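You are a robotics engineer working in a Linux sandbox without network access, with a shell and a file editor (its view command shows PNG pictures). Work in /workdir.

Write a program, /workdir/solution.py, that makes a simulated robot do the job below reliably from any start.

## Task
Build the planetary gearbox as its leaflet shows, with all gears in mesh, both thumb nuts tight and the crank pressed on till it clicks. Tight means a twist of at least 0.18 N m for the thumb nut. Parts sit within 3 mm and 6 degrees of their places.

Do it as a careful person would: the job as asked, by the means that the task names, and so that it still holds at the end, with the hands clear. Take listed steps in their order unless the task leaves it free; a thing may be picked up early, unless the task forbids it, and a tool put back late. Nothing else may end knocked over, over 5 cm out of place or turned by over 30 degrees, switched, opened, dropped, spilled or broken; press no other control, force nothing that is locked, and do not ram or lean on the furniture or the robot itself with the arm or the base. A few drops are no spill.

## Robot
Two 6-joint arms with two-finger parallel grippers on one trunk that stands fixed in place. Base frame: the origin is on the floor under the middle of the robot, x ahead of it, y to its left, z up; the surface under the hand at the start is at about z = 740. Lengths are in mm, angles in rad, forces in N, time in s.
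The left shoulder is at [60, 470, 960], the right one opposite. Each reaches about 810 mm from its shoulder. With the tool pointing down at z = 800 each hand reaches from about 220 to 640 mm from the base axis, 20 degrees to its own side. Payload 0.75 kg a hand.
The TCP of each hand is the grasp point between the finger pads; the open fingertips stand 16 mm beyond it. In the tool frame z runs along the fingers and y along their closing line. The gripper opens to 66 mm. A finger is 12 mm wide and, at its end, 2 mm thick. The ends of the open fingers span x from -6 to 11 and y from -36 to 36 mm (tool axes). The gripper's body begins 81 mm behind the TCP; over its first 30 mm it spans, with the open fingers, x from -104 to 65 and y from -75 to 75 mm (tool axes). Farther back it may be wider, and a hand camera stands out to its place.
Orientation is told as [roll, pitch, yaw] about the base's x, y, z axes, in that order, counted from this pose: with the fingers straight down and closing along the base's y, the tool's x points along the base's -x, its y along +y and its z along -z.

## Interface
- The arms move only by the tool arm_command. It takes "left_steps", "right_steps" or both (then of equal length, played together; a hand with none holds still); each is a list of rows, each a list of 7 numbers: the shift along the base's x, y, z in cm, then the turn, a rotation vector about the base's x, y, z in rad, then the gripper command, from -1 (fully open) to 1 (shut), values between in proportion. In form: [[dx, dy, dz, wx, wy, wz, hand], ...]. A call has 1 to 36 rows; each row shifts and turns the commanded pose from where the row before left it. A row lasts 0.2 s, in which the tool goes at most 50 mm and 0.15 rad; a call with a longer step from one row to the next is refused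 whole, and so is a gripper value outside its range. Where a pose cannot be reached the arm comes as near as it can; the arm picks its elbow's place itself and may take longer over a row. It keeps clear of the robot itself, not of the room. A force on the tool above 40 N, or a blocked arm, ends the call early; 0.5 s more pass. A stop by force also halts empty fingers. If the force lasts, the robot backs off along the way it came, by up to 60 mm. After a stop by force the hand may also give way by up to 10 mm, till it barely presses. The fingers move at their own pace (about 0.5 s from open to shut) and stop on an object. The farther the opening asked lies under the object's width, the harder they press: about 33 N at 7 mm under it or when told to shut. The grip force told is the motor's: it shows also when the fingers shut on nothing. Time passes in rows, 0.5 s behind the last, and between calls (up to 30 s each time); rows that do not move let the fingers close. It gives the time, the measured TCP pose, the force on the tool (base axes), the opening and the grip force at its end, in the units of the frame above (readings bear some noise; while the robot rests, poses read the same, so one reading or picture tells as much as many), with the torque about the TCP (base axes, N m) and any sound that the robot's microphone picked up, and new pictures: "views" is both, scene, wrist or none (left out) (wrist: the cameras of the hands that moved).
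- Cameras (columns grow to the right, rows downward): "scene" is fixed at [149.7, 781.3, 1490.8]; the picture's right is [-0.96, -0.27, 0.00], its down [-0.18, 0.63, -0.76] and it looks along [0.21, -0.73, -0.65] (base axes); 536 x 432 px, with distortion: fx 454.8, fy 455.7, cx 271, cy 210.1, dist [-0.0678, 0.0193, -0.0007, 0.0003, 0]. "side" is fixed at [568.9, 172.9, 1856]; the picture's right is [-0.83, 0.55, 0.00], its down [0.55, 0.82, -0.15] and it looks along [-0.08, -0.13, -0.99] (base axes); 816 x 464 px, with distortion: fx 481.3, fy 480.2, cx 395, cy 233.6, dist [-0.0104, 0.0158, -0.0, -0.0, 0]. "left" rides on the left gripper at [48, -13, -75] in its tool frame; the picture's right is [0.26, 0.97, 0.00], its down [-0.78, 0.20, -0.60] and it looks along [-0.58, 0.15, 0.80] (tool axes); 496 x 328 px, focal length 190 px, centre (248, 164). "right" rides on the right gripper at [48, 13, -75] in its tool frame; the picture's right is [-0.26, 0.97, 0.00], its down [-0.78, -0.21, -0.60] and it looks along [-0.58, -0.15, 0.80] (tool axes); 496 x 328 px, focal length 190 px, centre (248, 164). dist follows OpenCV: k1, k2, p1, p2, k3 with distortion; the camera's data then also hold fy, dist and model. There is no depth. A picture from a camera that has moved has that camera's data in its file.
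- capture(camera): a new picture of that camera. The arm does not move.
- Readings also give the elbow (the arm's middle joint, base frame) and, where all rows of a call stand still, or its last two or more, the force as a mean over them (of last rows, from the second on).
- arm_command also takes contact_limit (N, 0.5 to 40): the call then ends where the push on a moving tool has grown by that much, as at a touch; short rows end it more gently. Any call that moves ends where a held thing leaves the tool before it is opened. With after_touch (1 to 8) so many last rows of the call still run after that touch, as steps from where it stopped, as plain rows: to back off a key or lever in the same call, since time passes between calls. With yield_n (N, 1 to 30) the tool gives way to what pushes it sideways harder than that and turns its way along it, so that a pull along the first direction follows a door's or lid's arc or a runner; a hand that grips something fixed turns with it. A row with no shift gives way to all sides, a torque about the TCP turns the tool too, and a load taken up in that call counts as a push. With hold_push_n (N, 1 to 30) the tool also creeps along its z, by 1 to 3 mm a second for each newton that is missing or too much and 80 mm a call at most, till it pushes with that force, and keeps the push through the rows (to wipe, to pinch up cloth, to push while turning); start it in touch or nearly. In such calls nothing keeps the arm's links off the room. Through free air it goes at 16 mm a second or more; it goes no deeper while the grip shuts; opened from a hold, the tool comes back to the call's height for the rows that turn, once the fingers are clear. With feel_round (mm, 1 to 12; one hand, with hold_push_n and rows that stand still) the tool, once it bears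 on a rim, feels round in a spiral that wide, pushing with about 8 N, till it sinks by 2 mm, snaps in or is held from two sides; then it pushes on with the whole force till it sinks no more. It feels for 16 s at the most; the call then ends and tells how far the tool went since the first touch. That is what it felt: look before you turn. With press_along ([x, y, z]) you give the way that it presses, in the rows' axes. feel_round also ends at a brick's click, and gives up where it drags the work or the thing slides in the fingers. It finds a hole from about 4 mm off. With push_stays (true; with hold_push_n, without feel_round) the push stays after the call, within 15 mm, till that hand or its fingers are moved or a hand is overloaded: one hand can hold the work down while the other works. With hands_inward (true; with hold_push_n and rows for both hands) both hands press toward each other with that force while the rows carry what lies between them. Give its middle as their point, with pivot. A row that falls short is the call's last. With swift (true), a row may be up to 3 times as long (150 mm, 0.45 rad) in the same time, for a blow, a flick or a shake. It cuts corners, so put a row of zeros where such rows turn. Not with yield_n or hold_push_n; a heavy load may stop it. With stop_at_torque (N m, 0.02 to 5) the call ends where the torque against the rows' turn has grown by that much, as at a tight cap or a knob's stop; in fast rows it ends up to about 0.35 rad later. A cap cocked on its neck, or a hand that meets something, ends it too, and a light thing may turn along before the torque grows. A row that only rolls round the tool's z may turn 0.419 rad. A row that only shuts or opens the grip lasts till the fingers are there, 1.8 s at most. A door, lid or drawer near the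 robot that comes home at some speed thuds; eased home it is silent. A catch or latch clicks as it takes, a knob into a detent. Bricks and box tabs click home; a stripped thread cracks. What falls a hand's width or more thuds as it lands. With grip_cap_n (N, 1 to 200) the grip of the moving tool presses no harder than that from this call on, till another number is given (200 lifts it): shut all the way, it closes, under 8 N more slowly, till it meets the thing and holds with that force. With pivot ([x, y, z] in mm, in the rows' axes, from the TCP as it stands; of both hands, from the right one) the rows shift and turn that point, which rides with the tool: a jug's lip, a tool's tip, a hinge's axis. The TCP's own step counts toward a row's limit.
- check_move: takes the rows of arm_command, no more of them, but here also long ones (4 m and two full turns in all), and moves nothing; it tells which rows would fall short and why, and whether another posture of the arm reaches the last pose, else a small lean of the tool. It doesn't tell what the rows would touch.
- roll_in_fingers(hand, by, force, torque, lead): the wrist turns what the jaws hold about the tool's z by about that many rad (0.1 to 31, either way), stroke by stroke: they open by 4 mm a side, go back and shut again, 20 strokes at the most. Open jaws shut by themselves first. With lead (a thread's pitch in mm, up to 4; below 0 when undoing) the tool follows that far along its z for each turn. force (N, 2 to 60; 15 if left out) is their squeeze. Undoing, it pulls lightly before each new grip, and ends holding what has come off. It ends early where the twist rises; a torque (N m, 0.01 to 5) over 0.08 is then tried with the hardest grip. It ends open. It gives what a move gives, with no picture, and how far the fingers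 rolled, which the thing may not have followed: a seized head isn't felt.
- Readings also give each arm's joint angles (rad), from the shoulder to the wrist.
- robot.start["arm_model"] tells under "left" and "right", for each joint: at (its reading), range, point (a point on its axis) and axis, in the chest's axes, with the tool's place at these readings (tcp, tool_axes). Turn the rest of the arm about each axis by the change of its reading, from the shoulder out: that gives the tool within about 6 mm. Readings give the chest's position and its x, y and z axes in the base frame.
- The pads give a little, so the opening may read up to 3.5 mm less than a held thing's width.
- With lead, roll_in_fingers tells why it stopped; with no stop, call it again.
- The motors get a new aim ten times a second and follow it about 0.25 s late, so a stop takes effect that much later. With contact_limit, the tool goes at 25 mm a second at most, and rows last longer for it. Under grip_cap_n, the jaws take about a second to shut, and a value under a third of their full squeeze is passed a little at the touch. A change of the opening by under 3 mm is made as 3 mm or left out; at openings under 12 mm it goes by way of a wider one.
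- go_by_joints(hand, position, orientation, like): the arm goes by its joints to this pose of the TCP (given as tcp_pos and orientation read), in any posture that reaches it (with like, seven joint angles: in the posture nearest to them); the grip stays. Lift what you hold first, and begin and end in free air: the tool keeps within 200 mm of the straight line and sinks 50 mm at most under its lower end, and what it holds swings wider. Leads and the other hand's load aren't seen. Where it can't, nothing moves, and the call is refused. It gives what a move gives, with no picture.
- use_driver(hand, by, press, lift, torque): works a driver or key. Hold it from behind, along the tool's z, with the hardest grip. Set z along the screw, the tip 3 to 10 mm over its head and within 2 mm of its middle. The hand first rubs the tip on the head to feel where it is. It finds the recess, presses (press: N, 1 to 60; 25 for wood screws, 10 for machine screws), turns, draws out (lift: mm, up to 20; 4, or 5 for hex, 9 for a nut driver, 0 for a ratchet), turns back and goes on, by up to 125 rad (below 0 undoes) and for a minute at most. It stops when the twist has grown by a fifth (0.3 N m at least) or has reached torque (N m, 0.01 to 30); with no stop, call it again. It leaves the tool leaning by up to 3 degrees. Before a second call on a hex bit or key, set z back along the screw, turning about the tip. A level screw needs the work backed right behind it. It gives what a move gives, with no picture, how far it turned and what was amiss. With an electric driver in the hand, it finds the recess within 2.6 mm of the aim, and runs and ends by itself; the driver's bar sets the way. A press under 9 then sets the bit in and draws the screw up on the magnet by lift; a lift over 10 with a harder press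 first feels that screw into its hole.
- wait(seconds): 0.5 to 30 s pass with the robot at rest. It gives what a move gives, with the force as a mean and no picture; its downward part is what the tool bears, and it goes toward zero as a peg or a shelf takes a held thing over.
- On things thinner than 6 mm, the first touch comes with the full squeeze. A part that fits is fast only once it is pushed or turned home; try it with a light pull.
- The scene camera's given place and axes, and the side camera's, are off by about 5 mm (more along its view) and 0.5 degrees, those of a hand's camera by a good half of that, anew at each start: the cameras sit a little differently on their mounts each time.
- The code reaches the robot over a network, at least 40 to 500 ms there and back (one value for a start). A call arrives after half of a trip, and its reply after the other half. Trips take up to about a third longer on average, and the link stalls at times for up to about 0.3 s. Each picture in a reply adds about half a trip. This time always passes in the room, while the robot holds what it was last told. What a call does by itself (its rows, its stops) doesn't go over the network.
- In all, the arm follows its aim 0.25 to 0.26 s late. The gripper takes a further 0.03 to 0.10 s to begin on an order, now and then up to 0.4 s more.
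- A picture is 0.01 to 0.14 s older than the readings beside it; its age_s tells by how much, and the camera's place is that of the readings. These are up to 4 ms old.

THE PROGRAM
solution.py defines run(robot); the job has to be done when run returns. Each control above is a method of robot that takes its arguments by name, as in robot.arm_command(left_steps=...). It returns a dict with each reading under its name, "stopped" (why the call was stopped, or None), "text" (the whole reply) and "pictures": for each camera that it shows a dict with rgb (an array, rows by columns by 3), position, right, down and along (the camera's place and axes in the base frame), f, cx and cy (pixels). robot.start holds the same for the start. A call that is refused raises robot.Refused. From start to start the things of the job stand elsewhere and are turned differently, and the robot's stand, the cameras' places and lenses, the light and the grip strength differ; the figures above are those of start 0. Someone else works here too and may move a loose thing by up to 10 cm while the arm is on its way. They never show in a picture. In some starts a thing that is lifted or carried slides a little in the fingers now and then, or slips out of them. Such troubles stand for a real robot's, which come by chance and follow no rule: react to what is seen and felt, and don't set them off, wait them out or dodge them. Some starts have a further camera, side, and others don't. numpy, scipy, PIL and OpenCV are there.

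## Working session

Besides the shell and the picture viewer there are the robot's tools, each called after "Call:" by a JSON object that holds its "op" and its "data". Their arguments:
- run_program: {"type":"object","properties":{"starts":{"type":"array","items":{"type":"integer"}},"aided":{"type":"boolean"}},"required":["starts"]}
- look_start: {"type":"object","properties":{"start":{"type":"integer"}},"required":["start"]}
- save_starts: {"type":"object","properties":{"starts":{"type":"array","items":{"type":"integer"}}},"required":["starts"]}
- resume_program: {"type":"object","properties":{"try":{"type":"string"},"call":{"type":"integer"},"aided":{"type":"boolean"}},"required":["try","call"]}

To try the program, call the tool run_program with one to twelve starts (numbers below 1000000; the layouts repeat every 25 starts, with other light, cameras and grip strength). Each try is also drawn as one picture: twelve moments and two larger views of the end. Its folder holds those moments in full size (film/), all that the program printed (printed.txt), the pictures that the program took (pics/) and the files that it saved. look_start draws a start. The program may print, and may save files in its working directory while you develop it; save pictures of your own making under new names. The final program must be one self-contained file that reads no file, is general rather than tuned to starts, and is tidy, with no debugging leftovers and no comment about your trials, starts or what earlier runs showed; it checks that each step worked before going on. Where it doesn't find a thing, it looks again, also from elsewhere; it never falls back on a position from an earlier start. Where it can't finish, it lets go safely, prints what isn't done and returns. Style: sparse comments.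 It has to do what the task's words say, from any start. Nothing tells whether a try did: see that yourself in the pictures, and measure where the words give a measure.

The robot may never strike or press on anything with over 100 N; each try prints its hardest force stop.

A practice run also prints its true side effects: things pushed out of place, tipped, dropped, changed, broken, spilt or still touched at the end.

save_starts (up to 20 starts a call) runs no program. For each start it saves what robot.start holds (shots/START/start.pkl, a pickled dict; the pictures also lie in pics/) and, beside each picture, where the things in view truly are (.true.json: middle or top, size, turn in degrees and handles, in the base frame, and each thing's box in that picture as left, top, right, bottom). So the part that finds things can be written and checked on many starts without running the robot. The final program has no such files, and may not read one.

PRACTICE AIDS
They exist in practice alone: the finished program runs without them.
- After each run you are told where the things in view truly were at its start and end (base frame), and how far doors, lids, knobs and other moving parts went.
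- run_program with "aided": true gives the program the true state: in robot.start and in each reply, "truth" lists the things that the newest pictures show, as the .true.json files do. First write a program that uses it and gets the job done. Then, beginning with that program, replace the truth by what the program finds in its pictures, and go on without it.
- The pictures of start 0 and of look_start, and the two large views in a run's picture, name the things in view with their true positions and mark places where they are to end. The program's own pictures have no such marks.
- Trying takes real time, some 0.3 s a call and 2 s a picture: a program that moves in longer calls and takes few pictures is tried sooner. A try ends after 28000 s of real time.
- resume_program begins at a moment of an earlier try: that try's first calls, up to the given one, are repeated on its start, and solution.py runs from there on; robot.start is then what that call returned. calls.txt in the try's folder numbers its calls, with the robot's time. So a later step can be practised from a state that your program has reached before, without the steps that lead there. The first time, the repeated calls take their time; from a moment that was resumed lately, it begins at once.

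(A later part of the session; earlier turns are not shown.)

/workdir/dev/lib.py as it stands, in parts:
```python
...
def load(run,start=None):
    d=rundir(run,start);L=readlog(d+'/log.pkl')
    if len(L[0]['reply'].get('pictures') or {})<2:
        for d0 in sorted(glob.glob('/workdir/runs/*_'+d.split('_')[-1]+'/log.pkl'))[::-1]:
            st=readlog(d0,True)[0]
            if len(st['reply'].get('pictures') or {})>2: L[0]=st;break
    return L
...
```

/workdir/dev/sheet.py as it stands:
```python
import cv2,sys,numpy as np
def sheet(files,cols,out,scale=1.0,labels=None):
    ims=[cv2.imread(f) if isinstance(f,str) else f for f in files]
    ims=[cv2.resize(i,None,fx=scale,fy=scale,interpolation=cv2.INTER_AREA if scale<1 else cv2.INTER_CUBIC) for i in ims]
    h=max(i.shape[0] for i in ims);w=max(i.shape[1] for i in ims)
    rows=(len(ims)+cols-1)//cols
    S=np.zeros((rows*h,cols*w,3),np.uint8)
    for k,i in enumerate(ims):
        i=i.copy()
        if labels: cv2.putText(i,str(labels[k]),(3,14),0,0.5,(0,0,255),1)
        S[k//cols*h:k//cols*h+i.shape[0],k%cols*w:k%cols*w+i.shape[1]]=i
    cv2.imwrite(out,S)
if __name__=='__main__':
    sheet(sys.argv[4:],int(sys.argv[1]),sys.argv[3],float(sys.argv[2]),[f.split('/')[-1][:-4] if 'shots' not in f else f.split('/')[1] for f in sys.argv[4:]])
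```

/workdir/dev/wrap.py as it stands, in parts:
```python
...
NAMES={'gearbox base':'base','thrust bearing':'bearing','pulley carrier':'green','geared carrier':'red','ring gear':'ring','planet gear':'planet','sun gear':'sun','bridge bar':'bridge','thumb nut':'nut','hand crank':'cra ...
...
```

```bash
cd /workdir && cat src/b_shape.py src/d_vision.py
```

```text
# ---------------------------------------------------------------- shapes

class Shape:
    """A part made of upright cylinders (x, y, r, z0, z1), convex blocks and bores.

    It keeps sample points along its edges, and voxels to tell what it hides."""
    CELL = 0.5

    def __init__(self, paint, rounds=(), blocks=(), bores=(), metal=(), spacing=1.6):
        self.paint, self.spacing = paint, spacing
        self.rounds = [(*c, True) for c in rounds] + [(*c, False) for c in metal]
        corners = [np.array([[x - r, y - r, z0], [x + r, y + r, z1]]) for x, y, r, z0, z1, _ in self.rounds]
        corners = np.vstack(corners + list(blocks))
        self.low, self.high = corners.min(0), corners.max(0)
        self.origin = self.low - 2 * self.CELL
        self.solid = np.zeros(((self.high - self.origin) / self.CELL).astype(int) + 3, bool)
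        edges = []
        for x, y, r, z0, z1, painted in self.rounds:
            self._fill_round(x, y, r, z0, z1, True)
            edges += [self._rim(x, y, r, z0, 1, -1, painted), self._rim(x, y, r, z1, 1, 1, painted)]
        cut = [(x, y, r, z0, z1, False) for x, y, r, z0, z1 in bores]
        for c in cut:
            self._fill_round(*c)
        for block in blocks:
            edges += self._add_block(block)
        for c in cut:
            if c[2] < 20:
                self._fill_round(*c)
        for x, y, r, z0, z1 in bores:
            edges += [self._rim(x, y, r, z0, -1, -1, True), self._rim(x, y, r, z1, -1, 1, True)]
        edges = np.vstack(edges)
        P, N1, N2 = edges[:, :3], edges[:, 6:9], edges[:, 9:12]
        free = ~self.holds(P + 0.7 * N1 - 0.3 * N2) & ~self.holds(P + 0.7 * N2 - 0.3 * N1)
        blunt = (N1 * N2).sum(1) > 0.5
        self.edges = edges[np.where(blunt, ~self.holds(P + 0.6 * unit(N1 + N2)), free)]
        sides = [self._rim(x, y, r, z, 1, 1, 0)[:, :3] for x, y, r, z0, z1, _ in self.rounds for z in np.arange(z0 + 4, z1, 6)]
        skin = np.vstack([self.edges[:, :3], *sides])
        self.skin = skin[np.unique((skin / 3).round(), axis=0, return_index=True)[1]]

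    def _cells(self, low, high):
        a, b = ((np.array([low, high]) - self.origin) / self.CELL).astype(int)
        box = tuple(slice(max(i, 0), min(j + 1, n)) for i, j, n in zip(a, b, self.solid.shape))
        axes = [(np.arange(s.start, s.stop) + 0.5) * self.CELL + o for s, o in zip(box, self.origin)]
        return self.solid[box], np.meshgrid(*axes, indexing="ij", sparse=True)

    def _fill_round(self, x, y, r, z0, z1, value):
        cells, (X, Y, Z) = self._cells([x - r, y - r, z0], [x + r, y + r, z1])
        cells[((X - x) ** 2 + (Y - y) ** 2 < r * r) & (Z > z0) & (Z < z1)] = value

    def _rim(self, x, y, r, z, outward, upward, painted):
        a = np.linspace(0, 2 * PI, max(16, int(2 * PI * r / self.spacing)), endpoint=False)
        c, s, o = np.cos(a), np.sin(a), np.zeros(len(a))
        return np.c_[x + r * c, y + r * s, o + z, -s, c, o, outward * c, outward * s, o, o, o, o + upward, o + painted]

    def _add_block(self, V):
        hull = ConvexHull(V)
        cells, (X, Y, Z) = self._cells(V.min(0), V.max(0))
        inside = True
        for a, b, c, d in np.unique(hull.equations.round(5), axis=0):
            inside = inside & (a * X + b * Y + c * Z + d < 0)
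        cells |= inside
        edges = []
        for i, others in enumerate(hull.neighbors):
            for j in others[others > i]:
                n1, n2 = hull.equations[i, :3], hull.equations[j, :3]
                if n1 @ n2 < 0.99:
                    a, b = V[np.intersect1d(hull.simplices[i], hull.simplices[j])]
                    n = int(norm(b - a) / self.spacing + 0.3)
                    along = (np.arange(n)[:, None] + 0.5) / max(n, 1)
                    edges.append(np.c_[a + along * (b - a), np.tile(np.r_[unit(b - a), n1, n2, 1], (n, 1))])
        return edges

    def holds(self, P):
        i = ((P - self.origin) / self.CELL).astype(np.int32)
        np.clip(i, 0, np.array(self.solid.shape, np.int32) - 1, out=i)
        return self.solid[i[..., 0], i[..., 1], i[..., 2]]

    def blocks_rays(self, eye, P, beyond=False):
        """Whether the part lies on the way from the eye to each point (or behind it)."""
        length = norm(P - eye, axis=1)
        D = (P - eye) / length[:, None] + 1e-9
        a, b = (self.low - eye) / D, (self.high - eye) / D
        near, far = np.maximum(np.minimum(a, b).max(1), 0), np.maximum(a, b).min(1)
        near, far = (np.maximum(near, length), far) if beyond else (near, np.minimum(far, length))
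        hit = np.zeros(len(P), bool)
        k = np.flatnonzero(far > near)
        if len(k):
            n = int(min((far - near)[k].max() / 0.9, 70)) + 2
            t = near[k, None] + (far - near)[k, None] * np.linspace(0, 1, n)
            hit[k] = self.holds(eye + t[..., None] * D[k, None]).any(1)
        return hit

    def outline(self, eye):
        """The edge points seen from the eye: place, tangent, outward direction, and whether
        the part's paint ends there."""
        rows = [self.edges]
        for x, y, r, z0, z1, painted in self.rounds:
            d = eye[:2] - [x, y]
            if norm(d) > r + 1:
                z = np.arange(z0 + 1, z1 - 0.5, self.spacing)
                for side in (-1, 1):
                    n = polar(1, heading(d) + side * np.arccos(r / norm(d)))
                    toward = 0.1 * np.r_[unit(d), 0]
                    row = np.r_[x + r * n[0], y + r * n[1], 0, UP, n + toward, n - toward, painted]
                    rows.append(row + np.outer(z, np.eye(13)[2]))
        E = np.vstack(rows)
        view = unit(eye - E[:, :3])
        f1, f2 = (E[:, 6:9] * view).sum(1), (E[:, 9:12] * view).sum(1)
        rim = (f1 > 0) != (f2 > 0)
        crease = (np.minimum(f1, f2) > 0.15) & ((E[:, 6:9] * E[:, 9:12]).sum(1) < 0.3)
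        keep = (rim | crease) & (np.abs((E[:, 3:6] * view).sum(1)) < 0.97)
        E, view, rim = E[keep], view[keep], rim[keep]
        P, mean = E[:, :3], unit(E[:, 6:9] + E[:, 9:12])
        out = unit(np.cross(E[:, 3:6], view))
        out *= np.where((out * mean).sum(1) < 0, -1, 1)[:, None]
        probe = P + 0.6 * np.where(rim[:, None], out, mean)
        seen = ~self.blocks_rays(eye, probe)
        border = rim & (E[:, 12] > 0) & ~self.blocks_rays(eye, probe + 0.3 * out, beyond=True)
        return P[seen], E[seen, 3:6], out[seen], border[seen]


def slab(outline, z0, z1):
    return np.array([[x, y, z] for z in (z0, z1) for x, y in outline], float)


def around(block, n):
    return [block @ rot_z(2 * PI * k / n).T for k in range(n)]


def tooth(root, tip, root_half, tip_half, height, point, drop):
    """A tooth on the x axis, with pointed ends."""
    flanks = slab([(root, -root_half), (root, root_half), (tip, -tip_half), (tip, tip_half)], point, height - point)
    return np.vstack([flanks, [[root, 0, 0], [root, 0, height], [tip, 0, drop], [tip, 0, height - drop]]])

# ---------------------------------------------------------------- pictures

def ramp(x, low, high):
    return np.clip((x - low) / (high - low), 0, 1)


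def sample(image, uv):
    flat = uv.reshape(len(uv), -1, 2).astype(np.float32)
    out = cv2.remap(image, flat, None, cv2.INTER_LINEAR, borderMode=cv2.BORDER_REPLICATE)
    return out.reshape(uv.shape[:-1] + image.shape[2:])


def slopes(image):
    return np.dstack([cv2.Sobel(image, cv2.CV_32F, 1, 0), cv2.Sobel(image, cv2.CV_32F, 0, 1)]) / 8


class Picture:
    """A picture, white balanced so that the table top reads 1."""

    def __init__(self, shot):
        self.shot, self.arm, self.q = shot, None, None
        self.read = pose(shot["position"], np.c_[shot["right"], shot["down"], shot["along"]])
        self.f, self.centre = shot["f"], np.array([shot["cx"], shot["cy"]]) - 0.5
        self.raw = shot["rgb"].astype(np.float32)
        self.size = np.array(self.raw.shape[1::-1])
        self.free = np.ones(self.raw.shape[:2], np.float32)
        self.balance(self.raw[::3, ::3].reshape(-1, 3))

    def balance(self, pixels):
        level = pixels.mean(1)
        grey = pixels[(np.ptp(pixels, axis=1) < 0.22 * level) & (level > 75) & (level < 235)]
        self.rgb = self.raw / (np.median(grey, 0) if len(grey) > 100 else np.full(3, 150, np.float32))
        self._paints = {}

    @property
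    def eye(self):
        return self.arm.eye(self.q)

    def project(self, Q):
        return Q[..., :2] / np.maximum(Q[..., 2:], 1.0) * self.f + self.centre

    def rays(self, uv):
        uv = (np.asarray(uv, float) - self.centre) / self.f
        return unit(np.concatenate([uv, np.ones(uv.shape[:-1] + (1,))], -1))

    def inside(self, uv, margin=2):
        return ((uv > margin) & (uv < self.size - 1 - margin)).all(-1)

    def hide(self, points):
        uv = self.project(apply(inv(self.eye), points))
        cv2.fillConvexPoly(self.free, cv2.convexHull(np.clip(uv, -3000, 3000).astype(np.int32)), 0)

    def paint(self, name):
        """How much each pixel looks like that paint, from 0 to 1."""
        if name not in self._paints:
            r, g, b = cv2.split(cv2.GaussianBlur(self.rgb, (0, 0), 0.6))
            top = np.maximum(np.maximum(r, g), b) + 0.08
            low = np.minimum(np.minimum(r, g), b)
            hue, tint = (g - b) / np.maximum(r - b, 0.02), (top - 0.08 - low) / top
            self._paints[name] = {
                "yellow": lambda: ramp((r - b) / top, 0.18, 0.38) * ramp(hue, 0.48, 0.6) * ramp(hue, 1.2, 1.05),
                "orange": lambda: ramp((r - b) / top, 0.25, 0.45) * ramp(hue, 0.15, 0.24) * ramp(hue, 0.58, 0.48),
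                "red": lambda: ramp((r - g) / top, 0.15, 0.33) * ramp(hue, 0.24, 0.14),
                "green": lambda: ramp((g - r) / top, 0.12, 0.28) * ramp((g - b) / top, 0.08, 0.18),
                "blue": lambda: ramp((b - r) / top, 0.2, 0.38) * ramp((b - g) / top, 0.1, 0.2),
                "black": lambda: ramp(top, 0.9, 0.65) * ramp(tint, 0.4, 0.25),
                "paper": lambda: ramp(low, 1.12, 1.3),
                "table": lambda: ramp(low, 0.5, 0.65) * ramp(low, 1.35, 1.18) * ramp(tint, 0.25, 0.15),
                "metal": lambda: cv2.dilate(ramp(norm(slopes(g), axis=2), 0.012, 0.04), np.ones((3, 3)))
                * ramp(cv2.blur(tint, (5, 5)), 0.26, 0.16) * ramp(cv2.blur(g, (7, 7)), 0.55, 0.7),
            }[name.split()[-1]]().astype(np.float32)
        return self._paints[name]


class Edges:
    """The places across a model's edges where the picture has an edge."""
    STEP, PEAKS = 0.5, 4

    def __init__(self, pic, T, parts, screens, reach):
        eye, found, whole = inv(T)[:3, 3], [], 1
        for shape, place in parts:
            P, along, out, border = shape.outline(apply(inv(place), eye))
            P, along, out = apply(place, P), along @ place[:3, :3].T, out @ place[:3, :3].T
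            Q, whole = apply(T, P), whole + len(P)
            uv = pic.project(Q)
            keep = pic.inside(uv, 3) & (Q[:, 2] > 15)
            if keep.any():
                keep &= sample(pic.free, uv[:, None])[:, 0] > 0.5
            for other, spot in [*parts, *screens]:
                if spot is not place and keep.any():
                    back = inv(spot)
                    keep[keep] = ~other.blocks_rays(apply(back, eye), apply(back, P[keep] + 0.7 * out[keep]))
            if keep.any():
                P, uv = P[keep], uv[keep]
                t = unit(pic.project(apply(T, P + 0.1 * along[keep])) - uv)
                n = t[:, ::-1] * [1, -1]
                n *= np.sign(((pic.project(apply(T, P + 0.1 * out[keep])) - uv) * n).sum(1) + 1e-9)[:, None]
                found.append((P, uv, n, *self._peaks(pic, uv, n, t, reach, shape.paint, border[keep])))
        self.count = sum(len(f[0]) for f in found)
        self.share = self.count / whole
        if found:
            self.P, self.uv, self.n, self.at, self.power, self.worth = map(np.concatenate, zip(*found))

    def _peaks(self, pic, uv, n, t, reach, paint, border):
        s = np.arange(-reach - 2, reach + 2.1, self.STEP)
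        line = uv[:, None] + s[:, None] * n[:, None]
        colour = sum(sample(pic.rgb, line + k * t[:, None]) for k in (-0.7, 0, 0.7)) / 3
        slope = norm(colour[:, 2:] - colour[:, :-2], axis=2) / (2 * self.STEP * np.sqrt(3))
        slope = cv2.GaussianBlur(slope, (5, 1), 0.9)[:, 2:-2]
        power = slope ** 2 / (slope ** 2 + (0.035 * (colour[:, 3:-3].mean(2) + 0.3)) ** 2)
        worth = np.ones(len(uv))
        if paint not in (None, "glossy black"):
            like = sample(pic.paint(paint), line)
            within, beyond = like[:, :-6], like[:, 6:]
            power *= np.where(border[:, None], 0.05 + 0.95 * within * (1 - 0.75 * beyond),
                              0.05 + 0.95 * np.maximum(within, beyond))
            worth[~border] = 0.6
        power *= (sample(pic.free, line[:, 3:-3]) > 0.5) & pic.inside(line[:, 3:-3], 1)
        a, b, c = slope[:, :-2], slope[:, 1:-1], slope[:, 2:]
        power = power[:, 1:-1] * ((b > a) & (b >= c)) * (0.5 + 0.5 * b / (b.max(1, keepdims=True) + 1e-6))
        at = s[4:-4] + self.STEP * np.clip(0.5 * (a - c) / np.minimum(a - 2 * b + c, -1e-9), -1, 1)
        best = np.argsort(-power, axis=1)[:, :self.PEAKS]
        return np.take_along_axis(at, best, 1), np.take_along_axis(power, best, 1), worth

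    def pull(self, pic, T, width):
        """Residuals across the edges at pose T, their weights and their Jacobian."""
        Q = apply(T, self.P)
        gap = self.at - ((pic.project(Q) - self.uv) * self.n).sum(1)[:, None]
        w = self.power * np.exp(-0.5 * (gap / width) ** 2)
        mass = w.sum(1)
        residual = (w * gap).sum(1) / (mass + 1e-9)
        g = np.c_[self.n, -(self.n * Q[:, :2]).sum(1) / Q[:, 2]] * (pic.f / Q[:, 2:]) @ T[:3, :3]
        return residual, self.worth * 1.2 * mass / (mass + 0.2), np.c_[g, np.cross(self.P, g)], w.max(1)


class Fit:
    def __init__(self, T, score=0.0, count=0, share=0.0, info=None):
        self.T, self.score, self.count, self.share = T, score, count, share
        self.info = np.zeros((6, 6)) if info is None else info


def fit_pose(pic, parts, T, spread, screens=(), reaches=(8, 4, 2), prior=None):
    """Fits rigidly joined (shape, place) parts to a picture. T takes their frame to the
    camera's; spread is its doubt in mm and rad along their axes. The screens, given in
    the camera's frame, only hide."""
    prior = T if prior is None else prior
    stiff = np.diag(np.asarray(spread, float) ** -2.0)
    for reach in reaches:
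        edges = Edges(pic, T, parts, [(s, inv(T) @ place) for s, place in screens], reach + 1)
        if edges.count < 12:
            return Fit(T)
        for width in np.maximum(reach * np.array([0.6, 0.6, 0.5, 0.4, 0.3, 0.3]), 0.7):
            r, w, J, near = edges.pull(pic, T, width)
            w = w / (1 + 0.4 * width ** 2)
            info = J.T @ (J * w[:, None])
            T = nudged(T, np.linalg.solve(info + stiff, J.T @ (w * r) + stiff @ offset(T, prior)))
    near = edges.pull(pic, T, 0.9)[3]
    return Fit(T, float(np.average(near, weights=edges.worth)), edges.count, edges.share, info)
```

```bash
cd /workdir && cat dev/t8.py dev/wrap.py dev/mk.sh dev/seg.py dev/loc.py dev/show.py dev/ed.py; ls runs | tail -30
```

```text
def hook(cls,name,after=None,before=None):
    f=getattr(cls,name)
    def g(self,*a,**k):
        if before: before(self,*a,**k)
        r=f(self,*a,**k)
        if after: after(self,r,*a,**k)
        return r
    setattr(cls,name,g)
LINES=[];SHORT=[]
def note(*a,loud=False):
    s=f'[{PROXY[0].n}] '+' '.join(str(x) for x in a);LINES.append(s);rec('note',text=s,n=PROXY[0].n)
    open('notes.txt','a').write(s+'\n')
    if loud: SHORT.append(s)
def r1(x): return np.round(x,1)
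hook(Bench,'pick',lambda B,r,p,g:note('pick',p.name,g.arm.name,'lean',round(g.lean/DEG),'at',r1(p.T[:3,3]),'w',g.arm.width,'cost',r1(g.cost)))
hook(Bench,'put',lambda B,r,a,T,o:note('put',r1(T[:3,3])))
hook(Bench,'search',lambda B,r,*a,**k:note('search',len(B.parts),[n for n in COUNT if len(B.named(n))!=COUNT[n]],loud=len(B.parts)!=17))
hook(Bench,'lower',lambda B,r,a,T:note('lower',a.held and a.held.name,'short',r1(r),'miss',r1(a.miss(T)[:2]),'F',a.force))
hook(Job,'insert',lambda B,r,p,g:note('inserted',p.name,r1((inv(B.base.T)@g.arm.tool@g.arm.carried)[:3,3]-r[:3,3])))
hook(Job,'standing_off',lambda B,r,a,p:note('stands',p.name,r1(r),truth(p.name,p.middle),loud=p.name!='bearing' and abs(r-6*(p.name=='nut'))>3))
_t=Job.tighten
def tighten(arm,drag):
    r=_t(arm,drag);note('tighten',round(r,2),'drag',round(drag,2));return r
Job.tighten=staticmethod(tighten)
_ch=Bench.check_hold
def check_hold(B,arm,pic):
    g=arm.gripped;_ch(B,arm,pic)
    if arm.gripped is not g: d=offset(pose([2.6,0,12]),arm.gripped@inv(g)@pose([2.6,0,12]));note('slid',arm.held.name,r1(d[:3]),r1(d[3:]/DEG),loud=True)
Bench.check_hold=check_hold
_play=Arm.play
def play(self,aims,still=1,**o):
    r=_play(self,aims,still,**o)
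    if r and 'torque grew' not in r: note('STOP',r[:130],loud='feel_round' not in o)
    if 'feel_round' in o: note('feel',[l for l in self.reply['text'].split('\n') if 'first touch' in l],r is None,loud=False);SHORT.append(f'[{PROXY[0].n}] feel '+self.held.name)
    if self.reply.get('heard'): note('heard',self.reply['heard'],self.force,loud=True)
    return r
Arm.play=play
_init=Trouble.__init__
Trouble.__init__=lambda s,m:(note('TROUBLE',m,loud=isinstance(m,str)),_init(s,m))[1]
FIRST=[0];RESUME=[None]
def run(robot):
    robot=PROXY[0]=Proxy(robot);rec('start',reply=robot.start)
    try:
        job=load_state(RESUME[0],robot) if RESUME[0] else Job(robot)
        if RESUME[0]: robot.n=int(RESUME[0].split('state')[-1][:-4]);DEBUG[0]=True
        to_do=[("finding the parts",job.survey),*job.steps()]
        try:
            for k in range(getattr(job,'k',0),len(to_do)):
                note('STEP',k,to_do[k][0]);job.attempt(to_do[k][1]);DEBUG[0]=True;job.k=k+1;save_state(job)
                if k==0: note('crank',[(p.rest,r1(p.T[:2,3]),round(yaw_of(p.T)/DEG)) for p in job.named('crank')],'leaflet',r1(job.leaflet[0]),r1(job.leaflet[-23]))
            SHORT.append('DONE')
        except Trouble as e: SHORT.append(f'FAILED at {to_do[k][0]}: {e}')
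        job.retire()
    finally:
        dump();print(' | '.join(SHORT)[-900:])


# ======== dev only ========
import pickle, time, os, traceback, sys
np.set_printoptions(precision=2, suppress=True, linewidth=200)
LOG = []
def rec(kind, **kw):
    if not OUT: OUT.append(open('log.pkl','wb'))
    LOG.append(dict(kind=kind, **kw));pickle.dump(LOG[-1],OUT[0]);del LOG[:-60]
OUT=[]
class Proxy:
    def __init__(s, robot):
        s._r, s.start, s.Refused, s.n, s.truth, s.t = robot, robot.start, robot.Refused, 0, {}, 0
    def __getattr__(s, name):
        f = getattr(s._r, name)
        def call(**kw):
            r = f(**kw); s.n += 1; s.t = r.get('t', s.t)
            rec('call', name=name, args=kw, reply=r, n=s.n)
            return r
        return call
_go = Arm.go
def go(self, *poses, **kw):
    b = dict(q0=self.q.copy(), aim0=self.aim.copy(), lag=self.lag.copy(), want=self.solve(poses[-1]))
    out = _go(self, *poses, **kw)
    rec('go', hand=self.name, q=self.q.copy(), aim=self.aim.copy(), miss=self.tool[:3, 3] - poses[-1][:3, 3], free=kw.get('free', True) and not out, **b)
    return out
Arm.go = go
def dump():
    OUT[0].flush()

NAMES={'gearbox base':'base','thrust bearing':'bearing','pulley carrier':'green','geared carrier':'red','ring gear':'ring','planet gear':'planet','sun gear':'sun','bridge bar':'bridge','thumb nut':'nut','hand crank':'crank'}
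def truth(name, near):
    for e in LOG[::-1][:40]:
        T=[t for t in (e.get('reply') or {}).get('truth') or [] if NAMES.get(t['name'])==name and norm(np.array(t['centre'])-near)<40]
        if T:
            t=min(T,key=lambda t:norm(np.array(t['centre'])-near));return f"{t['centre']} yaw {t['yaw']} tilt {t['tilt']} z {t['foot_top_z']}"
_fit=fit_pose
def fit_pose(pic, parts, T, spread, screens=(), *a, **kw):
    f=_fit(pic, parts, T, spread, screens, *a, **kw)
    nm=lambda s:next((n for n in SHAPES if SHAPES[n] is s),'?')
    if DEBUG[0]: rec('fit',n=PROXY[0].n,who=sys._getframe(1).f_code.co_name,parts=[(nm(s),p) for s,p in parts],T0=T,T=f.T,score=f.score,share=f.share,count=f.count,info=f.info,spread=spread,screens=[(nm(s),p) for s,p in screens],eye=pic.eye if pic.arm else None,mount=pic.arm.mount if pic.arm else None)
    return f
DEBUG=[False];PROXY=[None]
def save_state(B,tag=''):
    keep=B.robot
    class P(pickle.Pickler):
        def persistent_id(s,o):
            if o is keep: return 'robot'
            if isinstance(o,Shape): return next(n for n in SHAPES if SHAPES[n] is o)
        def reducer_override(s,o):
            if type(o).__name__ in CLASSES and type(o) is globals()[type(o).__name__]:
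                return dict,([('__cls',type(o).__name__)],),None,None,iter((k,v) for k,v in o.__dict__.items() if k!='reply')
            return NotImplemented
    P(open(f'state{keep.n}.pkl','wb')).dump(B)
CLASSES=('Bench','Job','Arm','Part','Sighting','Fit','Grasp')
def load_state(path,robot):
    class U(pickle.Unpickler):
        def persistent_load(s,i): return robot if i=='robot' else SHAPES[i]
    memo={}
    def fix(o):
        if id(o) in memo: return memo[id(o)][1]
        if isinstance(o,dict) and '__cls' in o:
            n=object.__new__(globals()[o['__cls']]);memo[id(o)]=(o,n)
            for k,v in o.items():
                if k!='__cls': setattr(n,k,fix(v))
            return n
        if isinstance(o,list): return [fix(v) for v in o]
        if isinstance(o,tuple): return tuple(fix(v) for v in o)
        if isinstance(o,dict): return {k:fix(v) for k,v in o.items()}
        return o
    return fix(U(open(path,'rb')).load())
#!/bin/bash
cd /workdir; cat src/[a-z]_*.py "$@" > solution.py; python3 -m py_compile solution.py && wc -l solution.py
exec(open('/workdir/dev/fits.py').read().split("if __name__")[0])
# python3 dev/seg.py RUN:START A B [name]: calls, misses, truth
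L=load(*sys.argv[1].split(':'));a,b=int(sys.argv[2]),int(sys.argv[3]);name=sys.argv[4] if len(sys.argv)>4 else None
np.set_printoptions(precision=1)
n=0
for e in L:
    if e['kind']=='call': n=e['n']
    if not a<=n<=b: continue
    if e['kind']=='call':
        r=e['reply']
        if e['name']=='capture':
            T=[t for t in r.get('truth') or [] if NAMES.get(t['name'])==name]
            print(n,'look',[(t['centre'],t['yaw'],t['tilt']) for t in T][:6])
        else:
            h='left' if 'left_steps' in e['args'] else 'right'
            print(n,h[0],r[h+'_tcp_pos'],'F',r[h+'_ft_force'],'w',r[h+'_gripper_width'],(r['stopped'] or '')[30:70],r.get('heard') or '')
    elif e['kind']=='go': print('     miss',e['miss'],'q1 %.3f'%e['q'][1])
    elif e['kind']=='fit' and e['who'] in('sight','<listcomp>') and e['eye'] is not None: print('     ',e['parts'][0][0],'%.2f %.2f'%(e['score'],e['share']),(e['eye']@e['T'])[:3,3])
    elif e['kind']=='note': print('  >>',e['text'][:110])
exec(open('/workdir/dev/lib.py').read())
L=load(*sys.argv[1].split(':'));a,b=int(sys.argv[2]),int(sys.argv[3]);np.set_printoptions(precision=1)
n=0
for e in L:
    if e['kind']=='call': n=e['n']
    if not a<=n<=b: continue
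    if e['kind']=='call' and e['name']=='capture':
        t=e['reply'].get('truth') or [];bs=[x for x in t if NAMES.get(x['name'])=='base']
        print(n,'truth',[(NAMES[x['name']][:3],*x['centre'][:2],x['yaw']) for x in t if bs and NAMES.get(x['name']) in sys.argv[4:] and norm(np.array(x['centre'][:2])-bs[0]['centre'][:2])<70])
    elif e['kind']=='fit' and e['who'] in('locate','check_hold'):
        W=e['eye']@e['T']@(e['parts'][0][1]);print('    ',e['parts'][0][0],'%.2f %.2f'%(e['score'],e['share']),W[:3,3],round(yaw_of(W)/DEG,1))
    elif e['kind']=='go': print('     miss',e['miss'])
    elif e['kind']=='note': print('  >>',e['text'][:110])
exec(open('/workdir/dev/lib.py').read())
# show.py m|r RUN:START n... : pictures with the best fit of each kind drawn
def grab(rs,ns):
    f=open(rundir(*rs.split(':'))+'/log.pkl','rb');S={};F={};n=0
    while n<=max(ns):
        try: e=pickle.load(f)
        except EOFError: break
        if e['kind']=='call':
            n=e['n']
            if n in ns and e['name']=='capture': S[n]=e
        if e['kind']=='fit' and n in ns:
            k=(n,e['parts'][0][0])
            if k not in F or e['score']>F[k]['score']: F[k]=e
    return S,F
if __name__=='__main__':
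    ims=[];lab=[];sc=float(os.environ.get('SC',1.3));rs=None;jobs=[]
    for a in sys.argv[2:]:
        if ':' in a: jobs.append((a,[]))
        else: jobs[-1][1].append(int(a))
    for rs,ns in jobs:
        S,F=grab(rs,ns)
        for n in S:
            pic=Picture(S[n]['reply']['pictures'][S[n]['args']['camera']])
            items=[(SHAPES[nm],f['T']@p) for (m,_),f in F.items() if m==n for nm,p in f['parts']] if sys.argv[1]=='m' else []
            ims.append(overlay(pic,items,box=sc));lab.append(f'{rs} {n}')
    sheet(ims,2,'/workdir/dev/v/a.png',labels=lab)
def sub(p,*pairs):
    s=open(p).read()
    for a,b in pairs:
        assert s.count(a)==1,(p,a,s.count(a))
        s=s.replace(a,b)
    open(p,'w').write(s)
def between(p,a,b):
    s=open(p).read();i=s.index(a);return s[i:s.index(b,i)] if b else s[i:]
A,B,C,D,E,F,G,H=('/workdir/src/'+n+'.py' for n in 'a_geom b_shape c_parts d_vision e_arm f_find g_bench h_job'.split())
021_start13
022_start13
023_start13
024_start13
025_start13
026_start13
027_start13
028_start13
029_start13
030_start1
030_start2
030_start3
031_start1
031_start2
031_start3
032_start4
032_start5
032_start6
032_start7
032_start8
032_start9
033_start4
035_start10
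035_start11
035_start12
035_start13
035_start14
035_start22
035_start24
035_start6
```

```bash
cd /workdir && cat runs/035_start11/notes.txt | sed -n 1,200p | cut -c1-170 | awk -F'[][]' '$2>=225 && $2<=345'; python3 dev/seg.py 35:11 297 334 planet | cut -c1-220
```

```text
[225] lower ring short 58.2 miss [-0.6 -0. ] F [-1.3  3.5 10.9]
[226] STOP stopped in row 5 (left hand): it sank and bears again, or is held from two sides; the commanded pose is now the measured one
[226] feel ['the left tool went since the first touch: [0.1, 0.0, -12.7]'] False
[228] slid ring [-0.2  0.1 -0.5] [-0.4 -1.2  3.2]
[248] lower ring short -0.2 miss [-0.8 -0.1] F [-0.9  2.5  8.4]
[248] inserted ring [ 0.7 -0.2 -0.2]
[252] stands ring 0.3 [346.0, 6.0, 781.0] yaw 21.0 tilt 0 z [771.0, 791.0]
[252] STEP 5 the planet
[264] pick planet right lean 0 at [ 377.4 -231.3  740.4] w 32.1 cost 1.0
[282] lower planet short -1.7 miss [ 0.4 -0.1] F [-0.6 -0.6  2.3]
[282] inserted planet [-0.4  0.2  3.8]
[286] stands planet -1.4 [369.0, -12.0, 783.0] yaw -54.0 tilt 0 z [776.0, 790.0]
[286] STEP 6 the planet
[297] pick planet right lean 0 at [ 408.2 -386.7  740.1] w 32.1 cost 1.1
[321] lower planet short 4.1 miss [-0.1 -1. ] F [-5.5 -8.1  6.4]
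[322] STOP stopped in row 5 (right hand): it sank and bears again, or is held from two sides; the commanded pose is now the measured one
[322] feel ['the right tool went since the first touch: [-0.1, -0.7, -8.5]'] False
[322] inserted planet [ 0.   0.3 -0.4]
[326] TROUBLE the base isn't where it was
[328] TROUBLE the base isn't where it was
[329] heard thud [ -5.8 -11.9  -4.2]
[330] TROUBLE the base isn't where it was
[332] TROUBLE the base isn't where it was
[334] TROUBLE the base isn't where it was
[334] TROUBLE the base isn't where it was
297 r [415.0, -380.5, 759.8] F [-0.8, -0.5, 4.0] w 32.1  
  >> [297] pick planet right lean 0 at [ 408.2 -386.7  740.1] w 32.1 cost 1.1
298 r [344.3, 43.5, 866.7] F [-1.9, -4.7, -0.2] w 32.1  
     miss [-1.8 -0.7  3. ] q1 0.982
299 look [([304.0, -218.0, 747.0], 106.0, 0), ([348.0, 33.0, 852.0], 127.0, 0), ([586.0, -141.0, 747.0], -120.0, 0), ([439.0, -81.0, 747.0], 100.0, 0), ([546.0, -337.0, 747.0], 11.0, 0), ([369.0, -12.0, 783.0], -54.0, 0)
300 r [347.3, 47.9, 827.0] F [-6.9, -12.2, -0.5] w 32.1  
     miss [0.8 0.5 1.2] q1 1.051
301 look [([304.0, -218.0, 747.0], 106.0, 0), ([351.0, 37.0, 813.0], 126.0, 1), ([586.0, -141.0, 747.0], -120.0, 0), ([439.0, -81.0, 747.0], 100.0, 0), ([546.0, -337.0, 747.0], 11.0, 0), ([369.0, -12.0, 783.0], -54.0, 0)
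302 r [347.5, 48.6, 819.8] F [0.6, 1.9, 1.8] w 32.1  
     miss [0.8 1.1 1.9] q1 1.051
303 r [345.2, 46.3, 815.3] F [-1.5, -2.7, 1.2] w 32.1  
     miss [-1.6 -1.1 -2.4] q1 1.056
304 r [347.4, 47.7, 816.1] F [2.6, 5.9, -2.8] w 32.1  
     miss [ 0.6  0.2 -1.8] q1 1.054
305 r [347.4, 49.1, 822.2] F [4.5, 8.5, -1.4] w 32.1  
     miss [0.7 1.7 4.4] q1 1.050
306 r [346.8, 47.3, 818.5] F [-0.8, -0.6, 2.0] w 32.1  
     miss [ 0.  -0.1  0.7] q1 1.053
307 look [([304.0, -218.0, 747.0], 106.0, 0), ([351.0, 36.0, 804.0], 127.0, 1), ([586.0, -141.0, 747.0], -120.0, 0), ([439.0, -81.0, 747.0], 100.0, 0), ([546.0, -337.0, 747.0], 11.0, 0), ([369.0, -12.0, 783.0], -54.0, 0)
308 r [346.2, 46.6, 814.1] F [6.5, 12.0, -0.5] w 32.1  
     miss [-0.3 -0.8 -3.7] q1 1.052
309 r [345.9, 46.0, 815.8] F [-1.8, -1.7, -2.8] w 32.1  
     miss [-0.6 -1.3 -2. ] q1 1.050
310 r [345.8, 46.2, 816.3] F [0.1, -1.1, -2.5] w 32.1  
     miss [-0.7 -1.1 -1.5] q1 1.051
311 r [345.3, 47.9, 816.5] F [2.6, 7.4, -2.1] w 32.1  
     miss [-1.1  0.6 -1.2] q1 1.051
312 r [347.6, 48.5, 818.1] F [6.9, 12.9, -2.3] w 32.1  
     miss [1.2 1.1 0.2] q1 1.049
313 r [346.0, 47.2, 818.2] F [5.9, 12.5, -2.2] w 32.1  
     miss [-0.4 -0.2  0.4] q1 1.037
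314 look [([304.0, -218.0, 747.0], 106.0, 0), ([350.0, 37.0, 804.0], 127.0, 0), ([586.0, -141.0, 747.0], -120.0, 0), ([439.0, -81.0, 747.0], 100.0, 0), ([546.0, -337.0, 747.0], 11.0, 0), ([369.0, -12.0, 783.0], -54.0, 0)
315 r [346.6, 47.9, 819.7] F [-1.5, -3.0, 0.4] w 32.1  
     miss [-0.2  0.3  2. ] q1 1.044
316 r [346.6, 47.5, 819.2] F [-3.0, -6.0, 1.4] w 32.1  
     miss [-0.3 -0.1  1.5] q1 1.044
317 r [346.3, 47.3, 815.8] F [-0.9, -1.8, 0.9] w 32.1  
     miss [-0.6 -0.3 -1.8] q1 1.057
318 r [347.3, 48.4, 818.3] F [7.0, 13.7, -1.4] w 32.1  
     miss [0.5 0.8 0.6] q1 1.048
319 r [346.5, 47.3, 818.4] F [-2.2, -6.0, 0.2] w 32.1  
     miss [-0.4 -0.3  0.8] q1 1.047
320 r [346.5, 47.8, 809.7] F [-3.3, -4.1, 0.4] w 32.1  
     miss [-0.4  0.2 -0.7] q1 1.061
321 r [346.9, 48.6, 806.8] F [-5.5, -8.1, 6.4] w 32.1  
     miss [0.1 1.  5.1] q1 1.063
  >> [321] lower planet short 4.1 miss [-0.1 -1. ] F [-5.5 -8.1  6.4]
322 r [346.7, 47.9, 798.2] F [1.6, 2.8, 2.5] w 31.9  it sank and bears again, or is held fro 
  >> [322] STOP stopped in row 5 (right hand): it sank and bears again, or is held from two sides; the commanded po
  >> [322] feel ['the right tool went since the first touch: [-0.1, -0.7, -8.5]'] False
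  >> [322] inserted planet [ 0.   0.3 -0.4]
323 r [346.6, 47.8, 798.3] F [2.2, 2.8, 1.0] w 31.9  
324 r [346.6, 47.9, 798.4] F [1.3, 3.8, 1.9] w 32.7  
325 r [345.5, 45.1, 865.1] F [-1.1, -3.9, -1.5] w 32.9  
     miss [-1.3 -2.4 -9.8] q1 1.023
326 look [([304.0, -218.0, 747.0], 106.0, 0), ([349.0, 34.0, 851.0], 126.0, 1), ([586.0, -141.0, 747.0], -120.0, 0), ([439.0, -81.0, 747.0], 100.0, 0), ([546.0, -337.0, 747.0], 11.0, 0), ([369.0, -12.0, 783.0], -54.0, 0)
  >> [326] TROUBLE the base isn't where it was
327 r [339.2, 12.9, 978.8] F [0.5, 1.5, -2.9] w 34.2  
     miss [-1.1 -1.2 -0.7] q1 0.799
328 look [([304.0, -218.0, 747.0], 106.0, 0), ([348.0, 35.0, 790.0], 126.0, 23), ([586.0, -141.0, 747.0], -120.0, 0), ([439.0, -81.0, 747.0], 100.0, 0), ([546.0, -337.0, 747.0], 11.0, 0), ([368.0, -13.0, 783.0], -55.0, 0
  >> [328] TROUBLE the base isn't where it was
329 r [339.4, 11.6, 978.1] F [-5.8, -11.9, -4.2] w 65.7  thud
  >> [329] heard thud [ -5.8 -11.9  -4.2]
     miss [-0.9 -2.5 -1.3] q1 0.797
330 look [([304.0, -218.0, 747.0], 106.0, 0), ([348.0, 36.0, 783.0], 108.0, 0), ([586.0, -141.0, 747.0], -120.0, 0), ([439.0, -81.0, 747.0], 100.0, 0), ([546.0, -337.0, 747.0], 11.0, 0), ([370.0, -12.0, 783.0], -111.0, 0
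  >> [330] TROUBLE the base isn't where it was
331 r [338.9, 13.1, 977.8] F [-5.8, -10.8, -3.3] w 65.7  
     miss [-1.4 -1.  -1.7] q1 0.805
332 look [([304.0, -218.0, 747.0], 106.0, 0), ([348.0, 36.0, 783.0], 108.0, 0), ([586.0, -141.0, 747.0], -120.0, 0), ([439.0, -81.0, 747.0], 100.0, 0), ([546.0, -337.0, 747.0], 11.0, 0), ([370.0, -12.0, 783.0], -111.0, 0
  >> [332] TROUBLE the base isn't where it was
333 r [339.7, 14.4, 978.4] F [-6.1, -11.7, -3.5] w 65.7  
     miss [-0.4  0.3 -1.1] q1 0.827
334 look [([304.0, -218.0, 747.0], 106.0, 0), ([348.0, 36.0, 783.0], 108.0, 0), ([586.0, -141.0, 747.0], -120.0, 0), ([439.0, -81.0, 747.0], 100.0, 0), ([546.0, -337.0, 747.0], 11.0, 0), ([370.0, -12.0, 783.0], -111.0, 0
  >> [334] TROUBLE the base isn't where it was
  >> [334] TROUBLE the base isn't where it was
```

```bash
cd /workdir && cat dev/txt.py; python3 dev/txt.py 35:11 322 323 324 325 327 329 | grep -v "^left\|chest\|joint\|elbow" | cut -c1-300; python3 - <<'E'
exec(open('/workdir/dev/lib.py').read())
L=load('35','11')
for e in L:
    if e['kind']=='call' and e['n'] in (323,324,325,327,329):
        print(e['n'],np.round(e['args']['right_steps'],2).tolist()[:4],len(e['args']['right_steps']))
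E
```

```text
exec(open('/workdir/dev/lib.py').read())
import re
f=open(rundir(*sys.argv[1].split(':'))+'/log.pkl','rb');N=set(map(int,sys.argv[2:]))
while N:
    e=pickle.load(f)
    if e['kind']=='call' and e['n'] in N:
        N.remove(e['n']);r=e['reply'];print(e['n'],[k for k in r if not re.match('left_|right_|chest|truth|pictures|text|t$',k)],[l[:400] for l in r['text'].split('\n') if not re.match(r'left_|right_|chest|t:|truth',l)],{k:(len(v) if 'steps' in k else v) for k,v in e['args'].items()},[r[h+'_joint angles'] for h in('left','right') if h+'_steps' in e['args']])
323 [[0.0, 0.0, 0.0, 0.0, 0.0, 0.0, 1.0], [0.0, 0.0, 0.0, 0.0, 0.0, 0.0, 1.0], [0.0, 0.0, 0.0, 0.0, 0.0, 0.0, 1.0]] 3
324 [[0.0, 0.0, 0.0, 0.0, 0.0, 0.0, -0.15], [0.0, 0.0, 0.0, 0.0, 0.0, 0.0, -0.15], [0.0, 0.0, 0.0, 0.0, 0.0, 0.0, -0.15]] 3
325 [[0.1, 0.2, 1.4, 0.01, -0.01, -0.0, -0.15], [-0.03, -0.06, 1.2, 0.0, -0.0, -0.01, -0.15], [-0.03, -0.06, 1.2, 0.0, -0.0, -0.0, -0.15], [-0.03, -0.06, 1.2, 0.0, -0.0, -0.0, -0.15]] 9
327 [[-0.03, -0.08, 0.25, 0.0, -0.0, -0.01, -1.0], [0.21, -0.36, 0.79, 0.01, -0.0, -0.05, -1.0], [-0.03, -0.31, 0.89, 0.01, -0.0, -0.1, -1.0], [-0.06, -0.29, 0.88, 0.01, 0.0, -0.1, -1.0]] 17
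329 [[-0.35, 0.12, -1.03, -0.01, 0.01, 0.01, -1.0], [-0.11, 0.3, -0.47, -0.01, 0.0, -0.0, -1.0], [0.0, 0.0, 0.0, 0.0, 0.0, 0.0, -1.0], [0.0, 0.0, 0.0, 0.0, 0.0, 0.0, -1.0]] 4
```

```bash
cd /workdir && python3 dev/show.py r 35:11 326 328 330 334
```

```text
(no output)
```

View /workdir/dev/v/a.png

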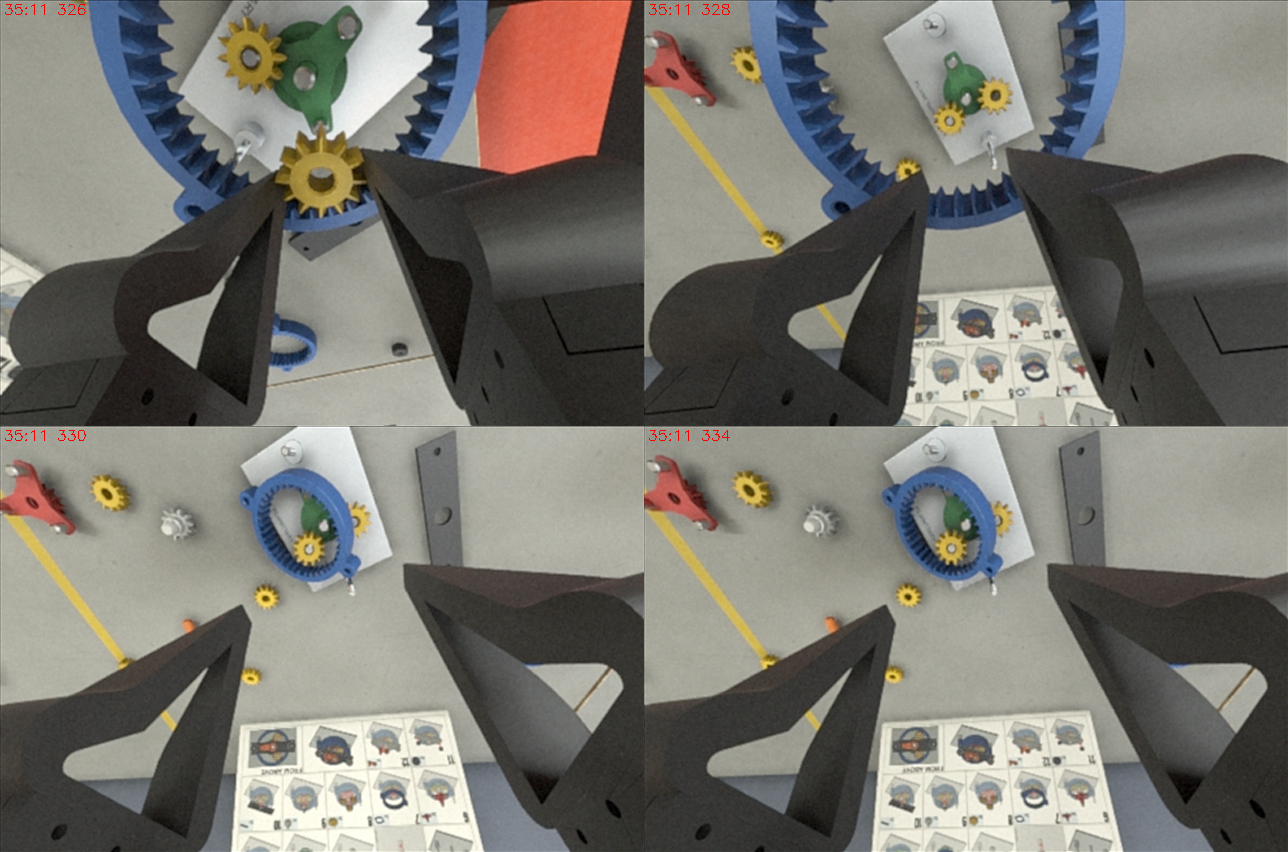

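```bash
cd /workdir && python3 dev/txt.py 35:11 322 323 324 325 327 329 | cut -c1-700; python3 - <<'E'
exec(open('/workdir/dev/lib.py').read())
L=load('35','11')
for e in L:
    if e['kind']=='call' and e['n'] in (282,283,284,285,321,322,323,324,325,327,329,331):
        r=e['reply'];print(e['n'],r['t'],r['right_gripper_width'],r['right_finger_force'])
    if e['kind']=='call' and e['n'] in (314,326,328,330,334):
        print([(t['name'],t['centre'],t['yaw'],t['tilt']) for t in e['reply']['truth'] if NAMES.get(t['name']) in ('base','ring','green')])
E
```

```text
322 ['stopped', "right joints allow a turn about the tool's z of", 'the right tool went since the first touch', 'stopped in row 5 (right hand)'] ["right joints allow a turn about the tool's z of: [3.316, -2.618]", 'the right tool went since the first touch: [-0.1, -0.7, -8.5]', 'stopped in row 5 (right hand): it sank and bears again, or is held from two sides; the commanded pose is now the measured one'] {'right_steps': 5, 'hold_push_n': 5, 'feel_round': 4} [[1.087, 1.075, 0.0, 0.674, -0.066, 1.372, -0.325]]
323 ['stopped', "right joints allow a turn about the tool's z of"] ["right joints allow a turn about the tool's z of: [3.316, -2.618]"] {'right_steps': 3} [[1.087, 1.073, 0.0, 0.674, -0.066, 1.372, -0.325]]
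324 ['stopped', "right joints allow a turn about the tool's z of"] ["right joints allow a turn about the tool's z of: [3.316, -2.618]"] {'right_steps': 3} [[1.087, 1.073, 0.0, 0.675, -0.066, 1.372, -0.326]]
325 ['stopped', "right joints allow a turn about the tool's z of"] ["right joints allow a turn about the tool's z of: [3.316, -2.618]"] {'right_steps': 9} [[1.087, 1.028, 0.0, 0.543, -0.066, 1.566, -0.323]]
327 ['stopped', "right joints allow a turn about the tool's z of"] ["right joints allow a turn about the tool's z of: [2.094, -3.84]"] {'right_steps': 17} [[1.07, 0.801, 0.0, 0.593, -0.066, 1.719, 0.913]]
329 ['stopped', "right joints allow a turn about the tool's z of", 'heard'] ["right joints allow a turn about the tool's z of: [2.094, -3.84]", 'heard: thud'] {'right_steps': 4} [[1.068, 0.801, 0.0, 0.597, -0.065, 1.721, 0.918]]
282 488.8 32.1 33.5
283 490.2 32.1 33.1
284 491.7 38.1 0.0
285 494.2 38.1 0.1
[('gearbox base', [346.0, 6.0, 786.0], 22.0, 0), ('pulley carrier', [339.0, 4.0, 774.0], -158.0, 0), ('ring gear', [540.0, 322.0, 750.0], 71.0, 0), ('ring gear', [346.0, 6.0, 781.0], 22.0, 0)]
321 544.8 32.1 33.3
322 547.5 31.9 33.8
323 548.9 31.9 33.4
324 555.0 32.7 0.1
325 557.5 32.9 0.1
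[('gearbox base', [346.0, 6.0, 786.0], 21.0, 0), ('pulley carrier', [339.0, 4.0, 774.0], -159.0, 0), ('ring gear', [540.0, 322.0, 750.0], 71.0, 0), ('ring gear', [344.0, 4.0, 848.0], 21.0, 2)]
327 578.1 34.2 0.0
[('gearbox base', [346.0, 6.0, 786.0], 21.0, 0), ('pulley carrier', [339.0, 4.0, 774.0], -160.0, 0), ('ring gear', [540.0, 322.0, 750.0], 71.0, 0), ('ring gear', [309.0, 1.0, 958.0], -50.0, 2)]
329 609.9 65.7 0.1
[('gearbox base', [346.0, 6.0, 786.0], 21.0, 0), ('pulley carrier', [339.0, 3.0, 774.0], -155.0, 0), ('ring gear', [540.0, 322.0, 750.0], 71.0, 0), ('ring gear', [355.0, -18.0, 778.0], -125.0, 29)]
331 641.7 65.7 0.0
[('gearbox base', [346.0, 6.0, 786.0], 21.0, 0), ('pulley carrier', [339.0, 3.0, 774.0], -155.0, 0), ('ring gear', [540.0, 322.0, 750.0], 71.0, 0), ('ring gear', [355.0, -18.0, 778.0], -125.0, 29)]
```

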